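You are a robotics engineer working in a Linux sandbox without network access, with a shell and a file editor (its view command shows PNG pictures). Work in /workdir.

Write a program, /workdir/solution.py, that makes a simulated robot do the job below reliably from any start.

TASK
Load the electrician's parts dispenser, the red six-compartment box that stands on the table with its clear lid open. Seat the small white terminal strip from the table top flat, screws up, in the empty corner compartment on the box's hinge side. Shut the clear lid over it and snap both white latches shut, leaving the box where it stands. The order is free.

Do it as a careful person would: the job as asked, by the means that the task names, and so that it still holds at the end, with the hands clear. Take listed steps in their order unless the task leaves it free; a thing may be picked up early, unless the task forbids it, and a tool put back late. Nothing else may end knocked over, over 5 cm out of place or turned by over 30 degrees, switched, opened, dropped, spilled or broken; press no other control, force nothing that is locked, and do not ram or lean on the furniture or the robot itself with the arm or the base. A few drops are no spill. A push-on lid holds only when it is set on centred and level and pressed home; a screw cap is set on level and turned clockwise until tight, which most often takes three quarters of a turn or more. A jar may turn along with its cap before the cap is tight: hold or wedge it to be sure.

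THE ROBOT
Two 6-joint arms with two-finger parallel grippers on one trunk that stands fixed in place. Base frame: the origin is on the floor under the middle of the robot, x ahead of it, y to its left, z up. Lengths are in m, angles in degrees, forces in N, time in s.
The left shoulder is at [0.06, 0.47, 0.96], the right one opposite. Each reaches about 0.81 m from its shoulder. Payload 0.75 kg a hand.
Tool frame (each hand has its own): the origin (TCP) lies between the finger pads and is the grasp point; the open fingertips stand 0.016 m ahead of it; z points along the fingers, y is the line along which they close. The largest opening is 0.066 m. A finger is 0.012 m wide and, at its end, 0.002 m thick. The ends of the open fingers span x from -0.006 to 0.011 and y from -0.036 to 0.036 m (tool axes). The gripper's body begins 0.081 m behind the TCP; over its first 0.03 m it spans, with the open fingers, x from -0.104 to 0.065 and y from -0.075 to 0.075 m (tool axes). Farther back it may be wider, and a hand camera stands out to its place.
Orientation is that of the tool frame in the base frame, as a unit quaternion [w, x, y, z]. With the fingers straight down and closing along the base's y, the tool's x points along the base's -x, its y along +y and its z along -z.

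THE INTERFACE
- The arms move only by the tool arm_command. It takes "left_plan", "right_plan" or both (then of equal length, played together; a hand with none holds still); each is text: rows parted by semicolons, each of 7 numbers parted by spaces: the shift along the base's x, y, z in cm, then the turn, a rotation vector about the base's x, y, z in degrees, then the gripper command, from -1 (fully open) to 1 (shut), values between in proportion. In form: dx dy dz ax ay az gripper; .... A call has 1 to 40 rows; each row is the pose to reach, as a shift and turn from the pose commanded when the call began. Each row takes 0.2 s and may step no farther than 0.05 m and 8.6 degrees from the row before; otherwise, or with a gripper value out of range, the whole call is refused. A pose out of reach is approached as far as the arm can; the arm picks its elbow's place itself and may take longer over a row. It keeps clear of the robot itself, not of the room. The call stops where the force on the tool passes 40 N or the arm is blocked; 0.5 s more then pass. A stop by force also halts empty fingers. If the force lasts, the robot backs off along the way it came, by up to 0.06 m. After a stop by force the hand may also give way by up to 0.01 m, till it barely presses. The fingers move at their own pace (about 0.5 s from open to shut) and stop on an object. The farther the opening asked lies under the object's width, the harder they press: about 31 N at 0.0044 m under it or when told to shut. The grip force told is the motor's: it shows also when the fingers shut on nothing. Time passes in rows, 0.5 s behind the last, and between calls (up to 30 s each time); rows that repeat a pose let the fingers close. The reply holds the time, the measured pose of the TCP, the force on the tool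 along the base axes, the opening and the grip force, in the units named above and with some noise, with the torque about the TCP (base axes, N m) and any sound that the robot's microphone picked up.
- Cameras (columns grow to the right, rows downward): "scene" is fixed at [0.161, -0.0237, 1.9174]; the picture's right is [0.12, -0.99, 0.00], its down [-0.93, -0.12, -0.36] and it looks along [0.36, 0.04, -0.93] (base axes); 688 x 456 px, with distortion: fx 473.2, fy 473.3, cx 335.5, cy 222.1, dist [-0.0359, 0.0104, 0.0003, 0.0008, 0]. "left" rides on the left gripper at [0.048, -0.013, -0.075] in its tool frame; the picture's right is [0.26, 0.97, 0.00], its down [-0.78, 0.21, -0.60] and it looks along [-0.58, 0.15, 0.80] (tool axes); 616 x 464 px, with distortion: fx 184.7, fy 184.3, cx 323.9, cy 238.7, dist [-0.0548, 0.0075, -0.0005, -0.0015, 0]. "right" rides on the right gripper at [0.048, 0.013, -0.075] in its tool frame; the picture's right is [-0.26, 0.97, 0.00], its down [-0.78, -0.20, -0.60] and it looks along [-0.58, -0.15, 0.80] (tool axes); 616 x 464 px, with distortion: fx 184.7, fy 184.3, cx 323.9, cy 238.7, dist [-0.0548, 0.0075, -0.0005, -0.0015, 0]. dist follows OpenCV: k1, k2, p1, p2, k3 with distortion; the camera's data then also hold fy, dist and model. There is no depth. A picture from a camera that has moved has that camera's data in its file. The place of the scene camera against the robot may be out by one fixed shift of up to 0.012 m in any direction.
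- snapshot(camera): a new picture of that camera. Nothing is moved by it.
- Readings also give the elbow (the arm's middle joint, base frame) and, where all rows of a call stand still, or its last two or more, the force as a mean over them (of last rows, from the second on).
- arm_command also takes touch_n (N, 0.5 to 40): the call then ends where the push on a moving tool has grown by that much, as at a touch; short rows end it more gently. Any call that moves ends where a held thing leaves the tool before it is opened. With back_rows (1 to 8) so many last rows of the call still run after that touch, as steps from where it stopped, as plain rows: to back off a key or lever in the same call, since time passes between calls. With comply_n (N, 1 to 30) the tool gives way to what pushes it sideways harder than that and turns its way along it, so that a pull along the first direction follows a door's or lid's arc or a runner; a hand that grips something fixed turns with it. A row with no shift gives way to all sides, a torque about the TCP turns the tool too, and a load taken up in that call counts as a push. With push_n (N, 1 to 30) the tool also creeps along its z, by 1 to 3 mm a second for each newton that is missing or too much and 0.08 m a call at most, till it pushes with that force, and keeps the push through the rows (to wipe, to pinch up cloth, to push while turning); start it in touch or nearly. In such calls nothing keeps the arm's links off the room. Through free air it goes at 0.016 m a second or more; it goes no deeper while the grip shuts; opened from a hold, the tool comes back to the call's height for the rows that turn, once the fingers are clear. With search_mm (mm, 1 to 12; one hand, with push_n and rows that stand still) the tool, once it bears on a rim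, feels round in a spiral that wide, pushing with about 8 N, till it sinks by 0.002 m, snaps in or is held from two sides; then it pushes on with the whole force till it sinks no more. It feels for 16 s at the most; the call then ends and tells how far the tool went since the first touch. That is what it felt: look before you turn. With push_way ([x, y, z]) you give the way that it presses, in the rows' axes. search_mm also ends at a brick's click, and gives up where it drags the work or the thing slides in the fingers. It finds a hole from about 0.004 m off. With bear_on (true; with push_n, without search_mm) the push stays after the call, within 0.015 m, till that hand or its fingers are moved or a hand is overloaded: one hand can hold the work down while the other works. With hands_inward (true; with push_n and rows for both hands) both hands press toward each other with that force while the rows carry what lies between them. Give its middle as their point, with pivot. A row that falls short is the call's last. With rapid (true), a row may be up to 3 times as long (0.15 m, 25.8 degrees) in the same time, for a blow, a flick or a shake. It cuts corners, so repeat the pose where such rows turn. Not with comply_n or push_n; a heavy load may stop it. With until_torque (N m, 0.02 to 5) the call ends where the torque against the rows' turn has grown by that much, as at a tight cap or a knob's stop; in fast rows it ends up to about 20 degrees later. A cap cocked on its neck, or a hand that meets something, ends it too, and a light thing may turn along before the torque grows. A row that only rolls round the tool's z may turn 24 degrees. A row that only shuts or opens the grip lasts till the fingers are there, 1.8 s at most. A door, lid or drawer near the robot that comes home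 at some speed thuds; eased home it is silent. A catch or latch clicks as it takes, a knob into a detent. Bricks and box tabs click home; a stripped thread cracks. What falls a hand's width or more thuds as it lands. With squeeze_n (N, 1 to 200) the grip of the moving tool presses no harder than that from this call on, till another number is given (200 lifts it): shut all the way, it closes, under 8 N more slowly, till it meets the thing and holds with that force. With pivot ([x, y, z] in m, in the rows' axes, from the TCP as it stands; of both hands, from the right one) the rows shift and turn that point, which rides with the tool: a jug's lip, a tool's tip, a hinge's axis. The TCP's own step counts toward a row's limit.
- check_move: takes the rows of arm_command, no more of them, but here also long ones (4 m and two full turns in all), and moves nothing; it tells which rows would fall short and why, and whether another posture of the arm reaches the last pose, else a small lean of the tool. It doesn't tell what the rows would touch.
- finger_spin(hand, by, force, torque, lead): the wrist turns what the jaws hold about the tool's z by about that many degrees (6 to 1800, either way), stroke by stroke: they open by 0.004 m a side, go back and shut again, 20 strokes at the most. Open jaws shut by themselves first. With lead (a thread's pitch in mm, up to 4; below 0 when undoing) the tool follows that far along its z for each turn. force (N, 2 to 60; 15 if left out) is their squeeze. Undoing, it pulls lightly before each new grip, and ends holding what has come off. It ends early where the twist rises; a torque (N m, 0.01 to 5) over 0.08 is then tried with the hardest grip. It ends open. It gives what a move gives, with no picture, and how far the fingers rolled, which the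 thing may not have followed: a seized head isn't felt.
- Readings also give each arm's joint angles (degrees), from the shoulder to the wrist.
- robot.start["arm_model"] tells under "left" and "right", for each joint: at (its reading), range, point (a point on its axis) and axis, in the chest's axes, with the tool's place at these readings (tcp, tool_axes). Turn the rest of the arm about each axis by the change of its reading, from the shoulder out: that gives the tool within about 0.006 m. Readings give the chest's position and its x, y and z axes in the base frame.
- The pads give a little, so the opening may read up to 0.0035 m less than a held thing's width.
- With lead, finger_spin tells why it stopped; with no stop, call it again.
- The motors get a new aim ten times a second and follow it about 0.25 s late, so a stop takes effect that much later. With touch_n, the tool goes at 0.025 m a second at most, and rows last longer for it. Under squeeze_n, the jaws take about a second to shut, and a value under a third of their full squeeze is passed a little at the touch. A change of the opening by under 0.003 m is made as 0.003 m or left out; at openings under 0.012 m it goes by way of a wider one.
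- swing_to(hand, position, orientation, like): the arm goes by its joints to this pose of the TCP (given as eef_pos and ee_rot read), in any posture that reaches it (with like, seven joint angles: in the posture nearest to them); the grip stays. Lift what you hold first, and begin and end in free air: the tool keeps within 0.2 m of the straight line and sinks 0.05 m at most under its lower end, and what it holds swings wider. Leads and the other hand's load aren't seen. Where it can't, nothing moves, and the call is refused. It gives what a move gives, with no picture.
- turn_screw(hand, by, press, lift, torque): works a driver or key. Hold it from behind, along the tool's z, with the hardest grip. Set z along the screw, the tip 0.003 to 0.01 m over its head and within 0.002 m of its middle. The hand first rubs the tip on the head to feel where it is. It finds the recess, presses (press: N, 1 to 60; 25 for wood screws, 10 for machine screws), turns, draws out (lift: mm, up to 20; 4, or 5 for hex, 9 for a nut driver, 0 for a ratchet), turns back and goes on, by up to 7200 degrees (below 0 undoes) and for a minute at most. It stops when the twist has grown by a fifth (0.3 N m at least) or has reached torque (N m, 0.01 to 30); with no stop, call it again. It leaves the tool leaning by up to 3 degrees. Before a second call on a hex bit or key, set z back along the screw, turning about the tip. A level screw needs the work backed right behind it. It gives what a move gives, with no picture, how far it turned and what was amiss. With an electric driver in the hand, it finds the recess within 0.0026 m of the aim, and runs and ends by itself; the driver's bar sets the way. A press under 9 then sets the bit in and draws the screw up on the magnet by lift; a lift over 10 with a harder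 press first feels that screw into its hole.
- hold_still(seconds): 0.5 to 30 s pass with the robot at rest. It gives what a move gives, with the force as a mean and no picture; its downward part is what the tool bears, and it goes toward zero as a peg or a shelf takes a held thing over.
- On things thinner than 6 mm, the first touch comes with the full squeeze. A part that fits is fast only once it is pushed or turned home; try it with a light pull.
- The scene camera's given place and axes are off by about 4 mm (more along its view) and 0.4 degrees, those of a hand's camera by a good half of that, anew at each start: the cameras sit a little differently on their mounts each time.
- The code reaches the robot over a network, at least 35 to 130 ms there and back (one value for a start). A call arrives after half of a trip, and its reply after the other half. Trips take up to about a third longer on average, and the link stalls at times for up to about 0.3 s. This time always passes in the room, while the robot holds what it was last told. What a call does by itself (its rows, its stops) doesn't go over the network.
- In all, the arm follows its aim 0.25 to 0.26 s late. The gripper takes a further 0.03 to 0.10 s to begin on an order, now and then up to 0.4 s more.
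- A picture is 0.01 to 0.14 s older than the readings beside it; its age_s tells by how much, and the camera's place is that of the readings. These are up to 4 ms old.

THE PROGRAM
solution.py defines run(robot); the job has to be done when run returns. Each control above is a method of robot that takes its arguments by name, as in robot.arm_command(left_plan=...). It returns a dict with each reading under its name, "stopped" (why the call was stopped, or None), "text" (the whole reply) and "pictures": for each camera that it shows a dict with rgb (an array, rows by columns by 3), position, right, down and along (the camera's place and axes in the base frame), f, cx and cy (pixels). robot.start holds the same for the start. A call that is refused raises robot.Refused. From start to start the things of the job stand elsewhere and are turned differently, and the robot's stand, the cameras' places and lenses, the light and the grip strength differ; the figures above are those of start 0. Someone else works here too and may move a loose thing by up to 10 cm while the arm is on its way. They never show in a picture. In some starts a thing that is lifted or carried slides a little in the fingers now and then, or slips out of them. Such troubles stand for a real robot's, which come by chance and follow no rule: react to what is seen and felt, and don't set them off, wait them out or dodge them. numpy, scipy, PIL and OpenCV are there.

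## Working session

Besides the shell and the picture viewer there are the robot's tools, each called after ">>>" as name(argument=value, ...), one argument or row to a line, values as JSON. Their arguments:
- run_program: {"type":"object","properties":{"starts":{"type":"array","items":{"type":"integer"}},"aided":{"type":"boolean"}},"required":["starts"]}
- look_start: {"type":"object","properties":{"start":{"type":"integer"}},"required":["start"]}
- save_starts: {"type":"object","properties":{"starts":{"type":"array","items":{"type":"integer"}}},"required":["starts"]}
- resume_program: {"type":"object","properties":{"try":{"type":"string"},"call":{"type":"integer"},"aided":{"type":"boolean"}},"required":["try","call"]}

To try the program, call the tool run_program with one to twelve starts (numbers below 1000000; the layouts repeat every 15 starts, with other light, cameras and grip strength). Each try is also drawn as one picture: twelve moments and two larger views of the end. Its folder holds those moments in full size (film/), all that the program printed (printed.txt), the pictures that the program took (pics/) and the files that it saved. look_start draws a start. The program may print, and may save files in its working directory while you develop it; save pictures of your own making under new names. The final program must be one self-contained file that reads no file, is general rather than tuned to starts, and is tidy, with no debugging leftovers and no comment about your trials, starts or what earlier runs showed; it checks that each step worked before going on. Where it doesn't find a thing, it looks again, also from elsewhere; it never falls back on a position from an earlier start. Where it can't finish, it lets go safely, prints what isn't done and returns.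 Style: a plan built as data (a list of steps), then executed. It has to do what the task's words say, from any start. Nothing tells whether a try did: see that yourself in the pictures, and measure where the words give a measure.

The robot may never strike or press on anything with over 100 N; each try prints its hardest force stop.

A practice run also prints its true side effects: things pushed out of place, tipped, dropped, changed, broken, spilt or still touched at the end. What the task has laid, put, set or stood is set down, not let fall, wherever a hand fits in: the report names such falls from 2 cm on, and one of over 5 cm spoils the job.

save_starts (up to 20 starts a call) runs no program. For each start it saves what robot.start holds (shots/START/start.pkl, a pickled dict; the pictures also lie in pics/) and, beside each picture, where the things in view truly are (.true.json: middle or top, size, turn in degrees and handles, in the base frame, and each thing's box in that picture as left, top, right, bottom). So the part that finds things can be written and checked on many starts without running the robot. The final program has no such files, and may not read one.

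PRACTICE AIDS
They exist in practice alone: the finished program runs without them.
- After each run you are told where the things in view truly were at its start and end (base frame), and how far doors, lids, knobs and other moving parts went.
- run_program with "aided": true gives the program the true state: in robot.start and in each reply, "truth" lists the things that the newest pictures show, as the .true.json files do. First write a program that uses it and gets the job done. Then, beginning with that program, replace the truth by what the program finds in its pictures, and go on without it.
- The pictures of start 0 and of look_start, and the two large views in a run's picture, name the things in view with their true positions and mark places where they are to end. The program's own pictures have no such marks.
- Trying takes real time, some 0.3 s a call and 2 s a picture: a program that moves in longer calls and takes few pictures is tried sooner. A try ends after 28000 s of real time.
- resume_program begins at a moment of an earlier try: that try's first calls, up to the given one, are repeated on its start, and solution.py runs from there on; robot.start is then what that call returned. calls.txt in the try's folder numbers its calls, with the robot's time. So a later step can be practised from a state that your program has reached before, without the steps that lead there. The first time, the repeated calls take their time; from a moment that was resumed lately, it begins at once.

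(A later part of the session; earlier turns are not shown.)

```bash
cd /workdir; cat src/p2*; cat src/p4*
```

```text
# ---------------------------------------------------------------- pictures

Fit = namedtuple('Fit', 'pose agreeing missing')


class View:
    """A picture, balanced for brightness and colour cast, with its camera."""

    def __init__(self, picture):
        rgb = np.asarray(picture['rgb'], np.float32)
        light = rgb.mean(2)
        grey = (np.ptp(rgb, axis=2) < .4 * light) & (light > np.percentile(light, 55))
        self.rgb = rgb * (165 / np.median(rgb[grey], axis=0))
        self.red, self.green, self.blue = (self.rgb[..., k].copy() for k in range(3))
        self.size = np.array(light.shape[::-1])
        axes = np.array([picture['right'], picture['down'], picture['along']], float).T
        left, _, right = np.linalg.svd(axes)
        self.camera = Pose(picture['position'], left @ right)
        self.focal = np.array([picture['f'], picture.get('fy', picture['f'])], float)
        self.centre = np.array([picture['cx'], picture['cy']], float)
        self.distortion = np.array(picture.get('dist', np.zeros(5)), float)

    def project(self, points):
        local = self.camera.inverse() @ points
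        x, y = (np.clip(local[..., k] / np.maximum(local[..., 2], 1e-3), -3, 3) for k in (0, 1))
        k1, k2, p1, p2, k3 = self.distortion
        r = x * x + y * y
        scale = 1 + r * (k1 + r * (k2 + r * k3))
        return self.centre + self.focal * np.stack(
            [x * scale + 2 * p1 * x * y + p2 * (r + 2 * x * x),
             y * scale + 2 * p2 * x * y + p1 * (r + 2 * y * y)], -1)

    def rays(self, pixels):
        ideal = (np.asarray(pixels, float).reshape(-1, 1, 2) - self.centre) / self.focal
        flat = cv2.undistortPoints(ideal, np.eye(3), self.distortion).reshape(-1, 2)
        return np.c_[flat, np.ones(len(flat))] @ self.camera.R.T

    def shows(self, pixels):
        return ((pixels > 4) & (pixels < self.size - 5)).all(-1)

    def at(self, image, points):
        return sample(image, self.project(points))

    def on_finger(self, pixels):
        red = sample(self.red, pixels)
        return (red < 90) & (red - sample(self.green, pixels) < 12)

    def normals(self, points, along, outward):
        """Pixels of edge points, and the edges' outward normals in the picture."""
        pixels = self.project(points)
        normals = (self.project(points + along * 1e-3) - pixels) @ [[0, -1], [1, 0]]
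        normals /= np.linalg.norm(normals, axis=1, keepdims=True) + 1e-9
        side = ((self.project(points + outward * 1e-3) - pixels) * normals).sum(1)
        return pixels, normals * np.sign(side)[:, None]


def sample(image, pixels):
    return map_coordinates(image, [pixels[..., 1], pixels[..., 0]], order=1, mode='nearest')


def peak_offsets(profiles, index):
    """Where each profile's peak lies between its samples."""
    rows, index = np.arange(len(index)), np.clip(index, 1, profiles.shape[1] - 2)
    a, b, c = (profiles[rows, index + k] for k in (-1, 0, 1))
    return index + np.clip((a - c) / (2 * (a - 2 * b + c) - 1e-9), -1, 1)


def solve_pose(pose, residuals, noise, prior, spread):
    """One robust Gauss-Newton step toward small residuals, held near a prior pose."""
    steps = np.repeat([1e-4, .05], 3)
    start = residuals(pose)
    slopes = np.stack([(residuals(pose.nudged(e * steps)) - start) / (e @ steps) for e in np.eye(6)], 1)
    pull, offset, change = np.diag(np.asarray(spread, float) ** -2), prior.change_to(pose), np.zeros(6)
    for _ in range(6):
        weights = 1 / (noise ** 2 + (start + slopes @ change) ** 2) / 4
        change = -np.linalg.solve(slopes.T @ (slopes * weights[:, None]) + pull,
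                                  slopes.T @ (weights * start) + pull @ offset)
    return pose.nudged(change)


# ---------------------------------------------------------------- the hand camera's mount

def finger_outline():
    """Points on the outline of the open fingers, the edges' directions and ways out of the finger."""
    edges, half = [], FULL_OPENING / 2
    for s in (-1, 1):
        edges += [([x, s * half, TIP[2]], [1, 0, 0], [0, 0, 1]) for x in np.linspace(0, .005, 6)]
        for start, along, outward in (([-.0022, s * half, TIP[2]], [-.366, s * .102, -1], [-1, 0, 0]),
                                      ([.007, s * (half + .0042), TIP[2]], [.21, s * .4, -1], [1, 0, 0])):
            edges += [(start + d * np.array(along), along, outward) for d in np.linspace(.003, .022, 10)]
    return (np.array(column, float) for column in zip(*edges))


def measure_mount(view, tool):
    """How far the camera sits from its given place (tool frame), told by the open fingers; or None."""
    points, along, _ = finger_outline()
    inside = np.c_[np.full(len(points), TIP[0]), np.sign(points[:, 1]) * .034, np.full(len(points), .004)]
    points, light = tool @ points, view.rgb.mean(2)
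    pixels, normals = view.normals(points, along @ tool.R.T, points - tool @ inside)
    across, deep = np.arange(-.008, .0081, .001), np.arange(-.014, .0141, .002)
    shifts = np.array(list(itertools.product(across, across, deep))) @ view.camera.R.T
    trials = view.project(points - shifts[:, None])
    contrast = sample(light, trials + 2.5 * normals) - sample(light, trials - 2.5 * normals)
    shift = shifts[np.clip(contrast, -20, 60).sum(1).argmax()]
    for reach in (3, 2, 2):
        pixels, span = view.project(points - shift), np.arange(-reach - 1.5, reach + 1.51, .25)
        profiles = sample(light, pixels[:, None] + normals[:, None] * span[:, None])
        rises = gaussian_filter(profiles[:, 8:] - profiles[:, :-8], (0, 2))
        found = pixels + normals * (span[4] + .25 * peak_offsets(rises, rises.argmax(1)))[:, None]
        clear = rises.max(1) > 8
        if clear.sum() < 35:
            return None
        fit = least_squares(lambda mm: ((view.project(points - mm / 1e3) - found) * normals).sum(1)[clear],
                            shift * 1e3, loss='cauchy', f_scale=.4)
        shift = fit.x / 1e3
    return shift @ tool.R if (abs(fit.fun) < .5).sum() >= 42 else None


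# ---------------------------------------------------------------- finding the box

RIM, FOOT, INNER = range(3)


def box_edges():
    """Points on the box's edges, with their outward normals and kinds."""
    edges = []

    def add(start, end, normal, kind):
        count = int(norm(np.subtract(end, start)) / .003) + 1
        edges.extend((point, normal, kind) for point in np.linspace(start, end, count))

    x, y = BOX_X - .007, BOX_Y - .007
    add([BOX_X, -.038, 0], [BOX_X, .038, 0], [1, 0, 0], RIM)
    add([-BOX_X, -y, 0], [-BOX_X, y, 0], [-1, 0, 0], RIM)
    for s in (-1, 1):
        add([BOX_X, s * .082, 0], [BOX_X, s * y, 0], [1, 0, 0], RIM)
        add([-x, s * BOX_Y, 0], [x, s * BOX_Y, 0], [0, s, 0], RIM)
        foot_x, foot_y = s * (BOX_X - .0008), s * (BOX_Y - .0008)
        add([foot_x, -y, -BOX_HEIGHT], [foot_x, y, -BOX_HEIGHT], [s, 0, 0], FOOT)
        add([-x, foot_y, -BOX_HEIGHT], [x, foot_y, -BOX_HEIGHT], [0, s, 0], FOOT)
        for a, b in ((-y, -DIVIDER_Y - .005), (-DIVIDER_Y + .005, DIVIDER_Y - .005), (DIVIDER_Y + .005, y)):
            add([s * DIVIDER, a, -.0005], [s * DIVIDER, b, -.0005], [s, 0, 0], INNER)
            add([s * (BOX_X - WALL), a, 0], [s * (BOX_X - WALL), b, 0], [-s, 0, 0], INNER)
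        for a, b in ((-x, -.005), (.005, x)):
            for line in (s * DIVIDER - DIVIDER_Y, s * DIVIDER + DIVIDER_Y):
                add([a, line, -.0005], [b, line, -.0005], [0, s, 0], INNER)
            add([a, s * (BOX_Y - WALL), 0], [b, s * (BOX_Y - WALL), 0], [0, -s, 0], INNER)
    return [np.array(column, float) for column in zip(*edges)]


BOX_EDGES = box_edges()


def visible_edges(view, box):
    """The edge points that stand out against something else as seen from this camera."""
    points, outward, kinds = BOX_EDGES
    sight = box.inverse() @ view.camera.p - points
    facing = (sight * outward).sum(1) / np.linalg.norm(sight, axis=1)
    pixels, normals = view.normals(box @ points, np.cross(UP, outward) @ box.R.T, outward @ box.R.T)
    keep = np.where(kinds == FOOT, facing > .03, facing < 0) & view.shows(pixels)
    keep &= (box @ points - view.camera.p) @ view.camera.R[:, 2] > .02
    return points[keep], kinds[keep], pixels[keep], normals[keep]


def match_edges(view, kinds, pixels, normals, reach):
    """Seek, across each edge, the place where the red falls off."""
    span = np.arange(-reach - 2, reach + 2.01, .5)
    across = pixels[:, None] + normals[:, None] * span[:, None]
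    red, green = sample(view.red, across), sample(view.green, across)
    excess = red - green
    redness = excess / (red + green + 10)
    inside, outside, fall = redness[:, 1:-7], redness[:, 8:], excess[:, 3:-5] - excess[:, 5:-3]
    outline = (outside < .55 * inside) & (outside < .2) & (green[:, 8:] > 45)
    merit = fall * (inside > .12) * np.where(kinds[:, None] == INNER, outside > .08, outline)
    best = (np.minimum(merit, 30 + .1 * merit) * (1 - .3 * abs(span[4:-4]) / reach)).argmax(1)
    found = pixels + normals * (span[4] + .5 * peak_offsets(fall, best))[:, None]
    return found, merit[np.arange(len(best)), best] > 5


def refine_box(view, guess, reaches):
    """The box pose that fits the picture's edges; how many edge points agree, and how many are missing."""
    box = guess
    for reach in reaches:
        points, kinds, pixels, normals = visible_edges(view, box)
        found, good = match_edges(view, kinds, pixels, normals, reach)
        if good.sum() < 20:
            return Fit(guess, 0, len(good))

        def residuals(pose):
            return ((view.project(pose @ points[good]) - found[good]) * normals[good]).sum(1)

        box = solve_pose(box, residuals, .25 * reach, guess, [.03] * 3 + [6] * 3)
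    agree = good & (abs(((view.project(box @ points) - found) * normals).sum(1)) < 1)
    return Fit(box, agree.sum(), (~agree & ~view.on_finger(pixels)).sum())


def best_box(fits, needed):
    fits = [fit for fit in fits if fit.agreeing >= max(needed, fit.missing)]
    return max(fits, key=lambda fit: fit.agreeing - fit.missing / 2).pose if fits else None


def track_box(view, guess):
    """The box near where it is expected, or None."""
    _, _, pixels, normals = visible_edges(view, guess)
    if len(pixels) < 40:
        return None
    down, right = np.gradient(gaussian_filter(np.clip(view.red - view.green, 0, 110), 2))
    shifts = np.array(list(itertools.product(np.arange(-60., 61, 3), repeat=2)))
    trials = pixels + shifts[:, None]
    scores = -(sample(right, trials) * normals[:, 0] + sample(down, trials) * normals[:, 1]).sum(1)
    guesses = [guess]
    for _ in range(4):
        shift = shifts[scores.argmax()]
        scores[np.linalg.norm(shifts - shift, axis=1) < 10] = -np.inf
        expected, seen = view.rays([pixels.mean(0), pixels.mean(0) + shift])
        swivel = turn(unit(np.cross(expected, seen) + 1e-12) * angle_between(expected, seen))
        guesses.append(Pose(view.camera.p, swivel) @ guess.shifted(-view.camera.p))
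    fits = [refine_box(view, pose, (14, 10, 7, 5, 3, 3, 2, 2)) for pose in guesses]
    return best_box(fits + [refine_box(view, guess, (5, 3, 2, 2))], 45)


def hinge_side_merit(view, box):
    """High where the red hinge lugs lie on the +x side and the white latches on the -x side."""
    ys = [s * LATCH_Y + d for s in (-1, 1) for d in (-.008, 0, .008)]
    lugs = view.at(view.red - view.green, box @ [[BOX_X + .004, y, 0] for y in ys]).mean()
    plates = max(view.at(view.blue, box @ [latch_point(y, angle, -.004) for y in ys]).mean()
                 for angle in (0, 20, 45))
    return lugs + plates


def search_box(view):
    """The box anywhere in a picture taken from above, or None."""
    excess = view.red - view.green - np.maximum(view.green - view.blue, 0)
    mask = (gaussian_filter(excess, 1) > 6 + .07 * (view.red + view.green)).astype(np.uint8)
    mask = cv2.morphologyEx(mask, cv2.MORPH_CLOSE, np.ones((7, 7)))
    blobs = cv2.findContours(mask, cv2.RETR_EXTERNAL, cv2.CHAIN_APPROX_SIMPLE)[0]
    fits = []
    for blob in sorted(blobs, key=cv2.contourArea)[-4:]:
        rays = view.rays(cv2.convexHull(blob))
        if cv2.contourArea(blob) < 600 or rays[:, 2].max() > -.1:
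            continue
        middle, sides, angle = cv2.minAreaRect((rays[:, :2] / -rays[:, 2:]).astype(np.float32))
        yaw = angle + (90 if sides[0] > sides[1] else 0)
        for length, flip in itertools.product((1, 1.05, 1.1), (0, 180)):
            drop = 2 * BOX_Y * length / max(sides)
            guess = Pose(view.camera.p + drop * np.r_[middle, -1], about('z', yaw + flip))
            fits.append(refine_box(view, guess, (9, 7, 5, 4, 3, 2, 2)))
    box = best_box(fits, 120)
    if box is None:
        return None
    box = max((box, box @ Pose(R=about('z', 180))), key=lambda pose: hinge_side_merit(view, pose))
    tilted = [box @ Pose(R=turn([x, y, 0])) for x, y in ((0, 0), (8, 0), (-8, 0), (0, 12), (0, -12))]
    return best_box([refine_box(view, pose, (3, 2, 2, 2)) for pose in tilted], 120)


def latch_point(y, angle, inward):
    """A point on the top of a latch's plate, in the box frame."""
    return np.array([LATCH_X, y, LATCH_Z]) + about('y', -angle) @ [inward, 0, PLATE_RADIUS]


def contents(view, box, side):
    """How much of something other than red plastic shows in a corner on the hinge side."""
    span = np.linspace(-.024, .024, 25)
    floor = [[CELL_X + x, side * CELL_Y + y, FLOOR + .005] for x in span for y in span]
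    return np.percentile(view.at(view.green - .4 * view.red, box @ floor), 98)


def lid_is_shut(view, box):
    """Whether the lid's haze covers the box, so that no deep red shows."""
    points = box @ list(itertools.product(np.linspace(-.06, .06, 25), np.linspace(-.09, .09, 37), [0]))
    return np.percentile(view.at(view.green / (view.red + 10), points[view.shows(view.project(points))]), 10) > .35


def latch_is_over(view, box, side):
    """Whether a latch's white plate covers the red rim."""
    points = [[[x, side * LATCH_Y + y, .009] for x in np.linspace(-.073, -.064, 10)] for y in (-.006, 0, .006)]
    redness = view.at((view.red - view.green) / (view.red + view.green + 10), box @ points)
    return np.median(redness.max(1)) < .1


# ---------------------------------------------------------------- finding the strip

GRID = .0015


def spots(image):
    """What stands out at the scale of a screw, in a top view."""
    return cv2.GaussianBlur(image, (0, 0), .0016 / GRID) - cv2.GaussianBlur(image, (0, 0), .004 / GRID)


def screw_pattern():
    x, y = np.meshgrid(np.arange(-22, 23) * GRID, np.arange(-8, 9) * GRID)
    pattern = spots(sum(np.exp(-((x - a) / .0035) ** 2 - ((y - b) / .0042) ** 2) for a, b, _ in SCREWS))
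    return (pattern / norm(pattern)).astype(np.float32)


def brass(view):
    """An image in which the screw heads stand out from near by, and red plastic does not."""
    red, green, blue = np.moveaxis(cv2.GaussianBlur(view.rgb, (0, 0), .8), 2, 0) + 25
    return np.log(np.minimum(red, green) / blue) * np.clip(3 - 1.3 * red / green, 0, 1)


def towers(view):
    """An image in which the white screw towers stand out from afar."""
    return np.log(view.red + view.green + 30) + np.clip(brass(view), 0, .4)


def match_strip(view, image, plane, reach, heights=(0,), yaws=range(0, 180, 5)):
    """Scores and poses of the pattern of screws in an image, on or near a plane; the best first."""
    half, pattern, matches = int((reach + .035) / GRID), screw_pattern(), []
    span = np.arange(-half, half + 1) * GRID
    for height in heights:
        pixels = view.project(plane @ np.stack(np.meshgrid(span, span, [height]), -1)[:, :, 0])
        top = cv2.remap(image, pixels.astype(np.float32), None, cv2.INTER_LINEAR)
        top = (np.tanh(10 * spots(top)) * view.shows(pixels)).astype(np.float32)
        for yaw in yaws:
            turned = cv2.warpAffine(top, cv2.getRotationMatrix2D((half, half), yaw, 1), top.shape)
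            energy = (cv2.blur(turned * turned, pattern.shape[::-1]) + .01) * pattern.size
            _, score, _, (i, j) = cv2.minMaxLoc(cv2.filter2D(turned, -1, pattern) / np.sqrt(energy))
            matches.append((score, plane @ Pose(R=about('z', yaw)) @ Pose([span[i], span[j], height])))
    return sorted(matches, key=lambda match: -match[0])


def search_strip(view, plane, reach):
    """The strip anywhere on a plane in a picture taken from above, or None."""
    image = towers(view)

    def merit(score, strip):
        on, before, after = (view.at(image, strip @ (SCREWS + [k * PITCH / 2, 0, 0])) for k in (0, -1, 1))
        return score + np.clip(4 * (on - np.maximum(before, after)), -.2, .2).mean()

    best = max(match_strip(view, image, plane, reach), key=lambda match: merit(*match))
    return best[1] if merit(*best) > .7 else None


def standing_out(view, image, strip):
    """How far an image stands out at each screw against the ring around it."""
    around = np.array([about('z', angle)[:, 0] for angle in range(0, 360, 30)])
    near, far = (view.at(image, strip @ (SCREWS[:, None] + radius * around)).mean(1) for radius in (.001, .0045))
    return near - far


def refine_strip(view, image, guess):
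    """The strip pose that fits the screw heads, and which of them agree with it."""
    strip, span = guess, np.arange(-.004, .0041, .0004)
    patch = np.array([[x, y, 0] for x in span for y in span if np.hypot(x, y) < .0041])
    for noise in (.8, .4, .2, .1, .1):
        points = strip @ (SCREWS[:, None] + patch)
        values = view.at(image, points)
        low, high = np.percentile(values, 20, axis=1), values.max(1)
        weights = np.maximum(values - (.6 * low + .4 * high)[:, None], 1e-6)
        found = view.project((points * weights[..., None]).sum(1) / weights.sum(1)[:, None])
        good = (high - low > max(.04, .15 * np.percentile(high - low, 70))) & view.shows(found)
        if good.sum() < 6:
            return guess, good & False

        def residuals(pose):
            return (view.project(pose @ SCREWS[good]) - found[good]).ravel()

        strip = solve_pose(strip, residuals, noise, guess, [.02] * 3 + [6] * 3)
    return strip, good & (np.linalg.norm(view.project(strip @ SCREWS) - found, axis=1) < 1)


def track_strip(view, guess, reach, yaws=range(0, 180, 5), dark=False):
    """The strip, screws up, near where a hand camera expects it; or None."""
    heads, white = brass(view), towers(view)
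    if dark:
        heads = white = heads + np.log(cv2.GaussianBlur(view.green, (0, 0), 1) + 20)

    def evidence(pose):
        contrasts = (standing_out(view, image, pose) for image in (heads, white))
        return sum(np.clip(c / max(.6 * np.median(c), .02), 0, 1).sum() for c in contrasts)

    matches = match_strip(view, white, guess, reach, np.arange(-.024, .025, .008), yaws)
    fits = [refine_strip(view, heads, pose) for pose in [guess] + [pose for _, pose in matches[:4]]]
    strip, _ = max(fits, key=lambda fit: evidence(fit[0]) + fit[1].sum())
    strip = max((strip @ Pose([k * PITCH, 0, 0]) for k in (0, -1, 1, -2, 2)), key=evidence)
    strip, agreeing = refine_strip(view, heads, strip)
    if agreeing.sum() < 8:
        return None
    return strip if strip.R[:, 0] @ guess.R[:, 0] > 0 else strip @ Pose(R=about('z', 180))

# ---------------------------------------------------------------- choosing grasps

HOVER, GRASP_HEIGHT, GRASP_AHEAD, NOSE_UP = .1, .004, .018, 11
GRASP_OPENING, AMPLE, ENTRY = .04, .02, .014
STRIP_LEVEL = -.034  # the screw heads on the table, from the middle of the rim
STRIP_MIDDLE = np.array([0, 0, -STRIP_HEIGHT / 2])
STRIP_CORNERS = np.array(list(itertools.product((-.03, 0, .03), (-.009, .009), (-STRIP_HEIGHT, 0))))
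BOX_BLOCKS = np.array([[[-BOX_X, -BOX_Y, -.05], [.075, BOX_Y, 0]],
                       [[-.098, -.076, -.03], [-BOX_X, .076, .006]],
                       [[.066, -BOX_Y, 0], [.08, BOX_Y, LID_LENGTH]]])


def gripper_hull(opening):
    """Points on the fingers, their rail and the cameras, in the tool frame."""
    points = []
    for s in (-1, 1):
        for depth in np.arange(0, .076, .015):
            y = s * (opening / 2 + min(.003 + .4 * depth, .027))
            points += [[TIP[0] + k * min(.0046 + .35 * depth, .028), y, TIP[2] - depth] for k in (-1, 1)]
        points += itertools.product((-.018, .018), (s * .05, s * .075), (-.075, -.098))
        points += [[x, s * .021, z] for x, z in ((.066, -.082), (.05, -.066), (-.05, -.095),
                                                 (-.08, -.096), (-.104, -.102), (-.107, -.13))]
    return np.array(points)


def clearance(box, poses, points):
    """How near to the box and its open lid some points come as they ride through poses."""
    local = box.inverse() @ np.concatenate([pose @ points for pose in poses])
    outside = np.maximum(np.maximum(BOX_BLOCKS[:, :1] - local, local - BOX_BLOCKS[:, 1:]), 0)
    return np.linalg.norm(outside, axis=2).min()


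class Grasp:
    """A way to hold the strip: across its width (side 0 or 180) or end to end (side 90 or 270)."""

    def __init__(self, arm, side, tilt, ahead=0.):
        self.arm, self.side, self.tilt = arm, side, tilt
        self.opening, self.width = (FULL_OPENING, STRIP_LENGTH) if side % 180 else (GRASP_OPENING, STRIP_WIDTH)
        height = GRASP_HEIGHT - STRIP_HEIGHT + .0046 * abs(np.sin(np.radians(tilt)))
        self.tool = Pose(R=about('z', side)) @ tool_at([ahead, 0, height], leaning(0, tilt))
        self.hull = gripper_hull(self.opening)

    def margin(self, box, strip):
        """The reach and room to spare as the hand comes to the strip and leaves it."""
        poses = [(strip @ self.tool).backed(k * HOVER) for k in (0, .3, .6, 1)]
        spare = self.arm.spare(poses)
        if spare < 0:
            return spare
        low, high = self.arm.joints(poses[-1]), self.arm.folded(poses[-1])
        poses += [self.arm.place(low + k * (high - low)) for k in (.12, .24, .36)]
        return min(spare, clearance(box, poses, self.hull) - .003, AMPLE)

    def carrying_margin(self, box, way):
        """The reach and room to spare as the hand takes the strip along a way."""
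        strips = route(way, .02)
        tools = [strip @ self.tool for strip in strips]
        return min(self.arm.spare(tools), clearance(box, tools, self.hull) - .003,
                   clearance(box, strips, STRIP_CORNERS) - .002)


def over_cell(arm, box, point, middle, azimuth, slack):
    """The steepest tool pose, clear of the lid and with this slack, that holds the strip's middle at a point."""
    hull, steep, flat, found = gripper_hull(STRIP_WIDTH), 31, 52, None
    while flat - steep > .01:
        tilt = (steep + flat) / 2
        tool = tool_at(point, leaning(azimuth, tilt), middle)
        if (tool @ hull)[:, 0].max() < HINGE[0] - .004 and arm.slack(box @ tool) > slack:
            flat, found = tilt, box @ tool
        else:
            steep = tilt
    return found


def cell_entry(arm, box, cell, middle, azimuth):
    """Tool poses down in the cell and over it, between which the elbow stays as it is; or None."""
    low = over_cell(arm, box, cell - .022 * UP, middle, azimuth, .005)
    high = low and over_cell(arm, box, cell + ENTRY * UP, middle, azimuth, arm.slack(low))
    return high and (low, high)


def carrying_way(start, above):
    """Tool poses from a grasp to over the cell, so high that even a dangling strip clears the box."""
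    end = above.backed(.066)
    return [start.backed(.035), start.backed((start.p[2] - end.p[2]) / start.R[2, 2]), end]


def seatings(arm, box, cell):
    """The best azimuths for the strip across the cell, each with its tilt and its tool pose above."""
    middle, found = Grasp(arm, 0, 36 - NOSE_UP, GRASP_AHEAD).tool.inverse() @ STRIP_MIDDLE, []
    for azimuth in range(-50, -29, 2):
        low, high = cell_entry(arm, box, cell, middle, azimuth) or (None, None)
        if low and arm.spare([high.backed(.066), high, low]) > .0025:
            tilt = angle_between(low.R[:, 2], -box.R[:, 2])
            found.append((tilt + .04 * (azimuth + 40) ** 2, azimuth, tilt, high))
    return [seating[1:] for seating in sorted(found) if seating[0] < min(found)[0] + 2.5]


def seating_grasp(arm, box, strip, options):
    """The best grasp with which the strip can go straight into the cell: merit, grasp and azimuth."""
    best = 0, None, None
    for (azimuth, tilt, above), side, change in itertools.product(options, (0, 180), (0, 3, -3, 6)):
        grasp = Grasp(arm, side, tilt - NOSE_UP + change, GRASP_AHEAD)
        tool = strip @ grasp.tool
        merit = grasp.margin(box, strip) * (1 - .03 * abs(change))
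        if merit > best[0] and abs(wrap(heading(tool.R[:, 0]) - heading(above.R[:, 0]))) < 75:
            lifting = grasp.carrying_margin(box, [strip, strip.shifted(-HOVER * tool.R[:, 2])])
            if lifting > .004 and arm.spare(route(carrying_way(tool, above), .03)) > 0:
                best = merit, grasp, azimuth
    return best


def staging_places(arm, box, options):
    """Places on the table from which the strip can go into the cell: merit, shift from the box and yaw."""
    for x, y, offset in itertools.product((-.07, -.095, -.12), (-.16, -.185, -.21, -.23), (-30, -18, 18, 30)):
        shift = about('z', heading(box.R[:, 0])) @ [x, y, STRIP_LEVEL]
        yaw = heading(box.p + shift - arm.shoulder) + offset
        merit = seating_grasp(arm, box, Pose(box.p + shift, about('z', yaw)), options)[0]
        if merit > .006:
            yield merit - .03 * np.hypot(x, y), shift, yaw


def staging_move(grasps, box, strip, places):
    """One of these grasps, and a way just over the table, that take the strip to one of these places."""
    moves = []
    for grasp, margin in [(grasp, grasp.margin(box, strip)) for grasp in grasps]:
        for (merit, shift, yaw), flip in itertools.product(places if margin > 0 else [], (0, 180)):
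            end = Pose([*(box.p + shift)[:2], strip.p[2]], about('z', yaw + flip - heading(strip.R[:, 0])) @ strip.R)
            spare = min(grasp.arm.spare([end @ grasp.tool]), AMPLE)
            if spare > .003:
                awkward = .0002 * abs(grasp.tilt) + .015 * (grasp.width > STRIP_WIDTH)
                moves.append((merit + 2 * margin + spare - awkward, grasp, end))
    for lift in (.016, .075):
        found = []
        for merit, grasp, end in sorted(moves, key=lambda move: -move[0])[:100]:
            way = [strip, strip.shifted(lift * UP), end.shifted(lift * UP), end]
            margin = min(grasp.margin(box, end), grasp.carrying_margin(box, way))
            if margin > .002:
                found.append((merit + 2 * margin, grasp, way))
        if found:
            return max(found, key=lambda move: move[0])[1:]
    raise Trouble('no way was found to take the strip to the box')
```

```bash
cd /workdir; cat dev/wrap.py dev/build.sh dev/tr.sh dev/ed.py; ls runs | tail -20
```

```text
# ======== development wrapper
import pickle, time, traceback, sys
np.set_printoptions(precision=4, suppress=True, linewidth=200)
LOG = []; TRUTH = {}; JOB = []
_TRACE = open('trace.txt', 'w'); _print = print
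def _log(*a): _print(*a, file=_TRACE, flush=True)
def print(*a): _log('>>>>', *a); _print(*a)
def _where():
    return '>'.join([f.name for f in traceback.extract_stack() if f.filename == __file__ and f.name not in ('run', 'call', '_where', 'w', '<lambda>', '<genexpr>', 'play', '<module>', 'attempt')][-4:])
def _truth():
    T = TRUTH; out = ''
    try:
        l, r, lid = (T['wiring compartment box ' + n] for n in ('left latch', 'right latch', 'lid'))
        Y = unit(np.array(l['pivot']) - r['pivot']); m = (np.array(l['pivot']) + r['pivot']) / 2; d = np.array(lid['pivot']) - m
        X = unit(d - Y * (d @ Y)); R = np.c_[X, Y, np.cross(X, Y)] @ about('y', 7.9); B = Pose(m + R @ [.0695, 0, .018], R)
        out += f" | box {B.p.round(3)} {turn_of(R).round(1)} ang {lid['now']},{l['now']},{r['now']}"
        s = T['terminal strip']; out += f" strip {np.array(s['centre'])} inbox {((B.inverse() @ s['centre']) * 1000).round()} y{s['yaw']} t{s['tilt']}"
    except KeyError: pass
    return out
class Proxy:
    def __init__(s, robot): s.r = robot; s.start = robot.start; s.n = 0; s.last = ''; s.note(robot.start)
    def note(s, rep):
        for x in rep.get('truth') or []: TRUTH[x['name']] = x
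    def __getattr__(s, name):
        f = getattr(s.r, name)
        if not callable(f) or name == 'Refused': return f
        def call(**kw):
            rep = f(**kw); s.n += 1; s.note(rep); d = dict(rep); d['kw'] = kw; d['n'] = s.n
            if JOB: d['job'] = {k: (v.p, v.R) for k, v in vars(JOB[0]).items() if isinstance(v, Pose)}; d['mounts'] = {a.side: [a.mount] for a in (JOB[0].left, JOB[0].right)}
            LOG.append((_where(), d))
            if name != 'snapshot':
                h = kw.get('hand') or [k for k in kw if k.endswith('_plan')][0][:-5]; t = _truth()
                _log(s.n, _where(), h[0], rep['time_s'], np.array(rep[h + '_eef_pos']), 'w', rep[h + '_gripper_width'], rep[h + '_gripper_force'], 'Fz', rep[h + '_contact_force'][2], rep['stopped'] or '', rep.get('heard') or '', t if t != s.last else ''); s.last = t
            return rep
        return call
def _p(x): return (x.p, x.R) if isinstance(x, Pose) else x if isinstance(x, (int, float, range)) or (isinstance(x, tuple) and isinstance(x[0], int)) else None
def _spy(name, show):
    f = globals()[name]
    def w(*a, **k):
        t = time.process_time(); r = f(*a, **k); LOG and LOG[-1][1].setdefault('calls', []).append((name, [_p(x) for x in a[1:]], _p(r))); _log('     ', name, str(show(r, *a)).replace('array', '').replace(' ', ''), '%.1fs' % (time.process_time() - t)); return r
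    globals()[name] = w
def _d(a, b): return None if b is None else ((a.change_to(b) * [1e3, 1e3, 1e3, 1, 1, 1]).round(1))
_spy('track_box', lambda r, v, g: r and (_d(g, r), np.array(refine_box(v, r, (2,))[1:]), turn_of(r.R).round(1)))
_spy('track_strip', lambda r, v, g, *a: r and (_d(g, r), refine_strip(v, brass(v), r)[1].sum(), 'inbox', ((JOB[0].box.inverse() @ r @ STRIP_MIDDLE) * 1000).round(1)))
_spy('measure_mount', lambda r, *a: None if r is None else (r * 1000).round(1))
_spy('seatings', lambda r, *a: [(x[0], round(x[1], 1)) for x in r])
_spy('staging_move', lambda r, *a: (r[0].arm.side, r[0].side, r[0].tilt, r[1][-1].p, round(heading(r[1][-1].R[:, 0]))))
_spy('contents', lambda r, *a: round(r, 1))
_follow = Arm.follow
def w(s, path, *a, **k):
    _follow(s, path, *a, **k); _log('         miss', _d(path[-1], s.pose), 'q', s.joints(s.pose).round())
Arm.follow = w
_init = Job.__init__
def w(s, robot): _init(s, robot); JOB.append(s)
Job.__init__ = w
_run = run
def run(robot):
    try: _run(Proxy(robot))
    except Exception: print(traceback.format_exc()[-700:])
    finally: pickle.dump(LOG, open('log.pkl', 'wb'))
#!/bin/bash
cat /workdir/src/p*.py > /workdir/solution.py
[ "$1" = final ] || cat /workdir/dev/wrap.py "$@" >> /workdir/solution.py
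python3 -c "import ast;ast.parse(open('/workdir/solution.py').read())"
#!/bin/bash
# tr.sh run start from to : a part of a trace
sed -n "/^$3 /,/^$4 /p" /workdir/runs/$(printf %03d $1)_start$2/trace.txt | sed 's/  */ /g; s/\[ /[/g; s/ \]/]/g; s/ [0-9.]*s$//; s/ang 9[12][.0-9]*,45.[0-9],45.[0-9] //; s/strip \[[^]]*\] inbox/in/' | awk '/^ miss/{printf "%s", $0; next} {printf "\n%s", $0}' | cut -c1-${W:-260}; echo
def sub(f,a,b):
    f='/workdir/src/'+[n for n in __import__('os').listdir('/workdir/src') if n.startswith(f)][0]
    s=open(f).read(); assert s.count(a)==1,(f,s.count(a),a); open(f,'w').write(s.replace(a,b))
def between(f,a,b,new):
    f='/workdir/src/'+[n for n in __import__('os').listdir('/workdir/src') if n.startswith(f)][0]
    s=open(f).read(); i=s.index(a); j=s.index(b,i); open(f,'w').write(s[:i]+new+s[j:])
021_start8
022_start0
022_start10
022_start4
022_start8
022_start9
023_start0
023_start11
023_start12
023_start9
024_start100
024_start101
024_start102
024_start103
024_start104
024_start105
024_start106
024_start107
024_start13
024_start14
```

```bash
cd /workdir/dev; ./tr.sh 24 13 66 80; echo ......; ./tr.sh 24 13 138 152; echo ....; ./tr.sh 24 100 100 116
```

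```text
......

....

100 seat_strip>lower_into_cell>follow l 164.6 [0.5695 0.0021 0.9563] w 0.017 24.0 Fz -5.4 | box [0.536 0.073 0.929] [0. 5.9 0.] in [27. -61. 22.] y-34.0 t8 miss [-1.2 -1.2 1. -0.3 -0.3 -0.] q [44. 52. 34. -7. 58. -170.]
 track_box (([-0.7,-1.2,0.4,0.,-0.1,-0.1]),([94,9]),([3.4,3.3,0.4]))
 track_strip (([0.,-0.,-0.,0.1,0.1,-0.]),np.int64(12),'inbox',([27.6,-62.4,23.2]))
102 seat_strip>lower_into_cell>follow l 166.6 [0.5757 -0.0027 0.9474] w 0.017 24.4 Fz -5.5 | box [0.536 0.073 0.929] [0. 5.9 0.] in [35. -66. 15.] y-34.0 t8 miss [-0. -0.6 1.3 -0.3 -0.3 -0.2] q [44. 56. 28. -6. 59. -171.]
 track_box (([-0.6,-0.4,-0.,0.1,-0.,0.1]),([82,4]),([3.5,3.3,0.5]))
 track_strip (([-0.,0.,0.,-0.2,0.1,-0.1]),np.int64(12),'inbox',([34.7,-66.9,15.3]))
104 seat_strip>lower_into_cell>lower>follow l 168.3 [0.577 -0.0039 0.9464] w 0.017 23.6 Fz -0.6 | box [0.536 0.073 0.929] [0. 5.9 0.] in [36. -67. 13.] y-33.0 t8 miss [2. -1.9 8.5 -0.8 -1. 0.1] q [44. 57. 27. -7. 59. -170.]
105 seat_strip>lower_into_cell>lower>follow l 169.1 [0.5752 -0.0033 0.9357] w 0.017 24.0 Fz -2.2 | box [0.536 0.073 0.929] [0. 5.9 0.] in [35. -66. 3.] y-33.0 t7 miss [0.4 -1.5 1.9 -0.2 -0.4 0.2] q [44. 58. 27. -7. 60. -170.]
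106 seat_strip>lower_into_cell>lower>follow l 169.8 [0.5751 -0.003 0.9341] w 0.017 23.9 Fz 4.3 | box [0.536 0.073 0.929] [0. 5.9 0.] in [35. -66. 1.] y-34.0 t7 miss [0.4 -1.4 4.3 -0.6 -0.4 0.1] q [44. 58. 27. -6. 60. -170.]
107 seat_strip>lower_into_cell>lower>follow l 170.6 [0.5742 -0.0022 0.9286] w 0.017 23.9 Fz 5.0 | box [0.536 0.073 0.929] [0. 5.9 0.] in [35. -65. -4.] y-34.0 t7 miss [-0.3 -0.8 2.8 -0.5 -0.3 0.1] q [44. 58. 28. -6. 60. -170.]
 track_box (([-0.7,-1.,0.2,-0.1,0.,-0.1]),([68,8]),([3.4,3.3,0.4]))
 track_strip (([0.,-0.,-0.1,0.1,-0.,-0.]),np.int64(12),'inbox',([34.8,-66.5,-3.6]))
109 seat_strip>lower_into_cell>lower>follow l 172.1 [0.573 -0.0024 0.9257] w 0.017 24.7 Fz -5.0 | box [0.536 0.073 0.929] [0. 5.9 0.] in [33. -66. -7.] y-34.0 t6 miss [-0.4 -0.2 4.6 -0.2 -0. -0.] q [44. 58. 27. -6. 60. -170.]
110 seat_strip>lower_into_cell>lower>follow l 172.8 [0.573 -0.0044 0.9252] w 0.017 24.0 Fz 5.9 | box [0.536 0.073 0.929] [0. 5.9 0.] in [34. -68. -7.] y-34.0 t6 miss [-0.3 -2.4 8.2 -0.7 -0.8 -0.2] q [44. 58. 28. -6. 59. -170.]
 track_box (([-0.3,-0.2,0.1,-0.,0.,-0.]),([68,4]),([3.4,3.3,0.4]))
 track_strip (([0.,0.,0.,-1.1,0.9,-0.1]),np.int64(12),'inbox',([34.,-69.,-7.1]))
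112 seat_strip>lower_into_cell>follow l 175.0 [0.5741 -0.001 0.9418] w 0.017 24.2 Fz 0.3 | box [0.536 0.073 0.929] [0. 5.9 0.] in [33. -64. 9.] y-34.0 t7 miss [-1.7 1.3 -5.4 0.6 0.7 -0.1] q [44. 56. 29. -6. 60. -171.]
113 seat_strip>lower_into_cell>follow l 175.8 [0.5739 -0.0006 0.9446] w 0.017 24.0 Fz 3.0 stopped in row 2 (left hand): the force on the tool passed its limit at 40 N (the readings are from after the stop); the commanded pose is now the measured one | box [0.5
>>>> Could not seat the strip: the left arm was stopped: stopped in row 2 (left hand): the force on the tool passed its limit at 40 N (the readings are from after the stop); the commanded pose is now the measured one.
114 clear_hands>put_back>follow l 176.6 [0.5752 -0.0021 0.9441] w 0.017 24.3 Fz -4.4 | box [0.536 0.073 0.929] [0. 5.9 0.] in [34. -65. 11.] y-34.0 t8 miss [-0.6 0.2 -3.1 0. 0.3 -0.] q [44. 56. 29. -6. 59. -171.]
115 clear_hands>put_back>follow l 178.2 [0.5426 0.0218 0.9902] w 0.017 24.1 Fz 3.9 | box [0.533 0.073 0.929] [0. 5.9 -0.9] in [0. -42. 55.] y-35.0 t6 miss [-0.8 1.1 -4.7 0.5 0.5 0.3] q [45. 42. 46. -6. 57. -170.]
116 clear_hands>put_back>follow l 181.0 [0.3728 -0.0608 0.9951] w 0.017 23.7 Fz -3.2 | box [0.533 0.073 0.929] [0. 5.9 -0.9] in [-169. -127. 40.] y-42.0 t0
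```

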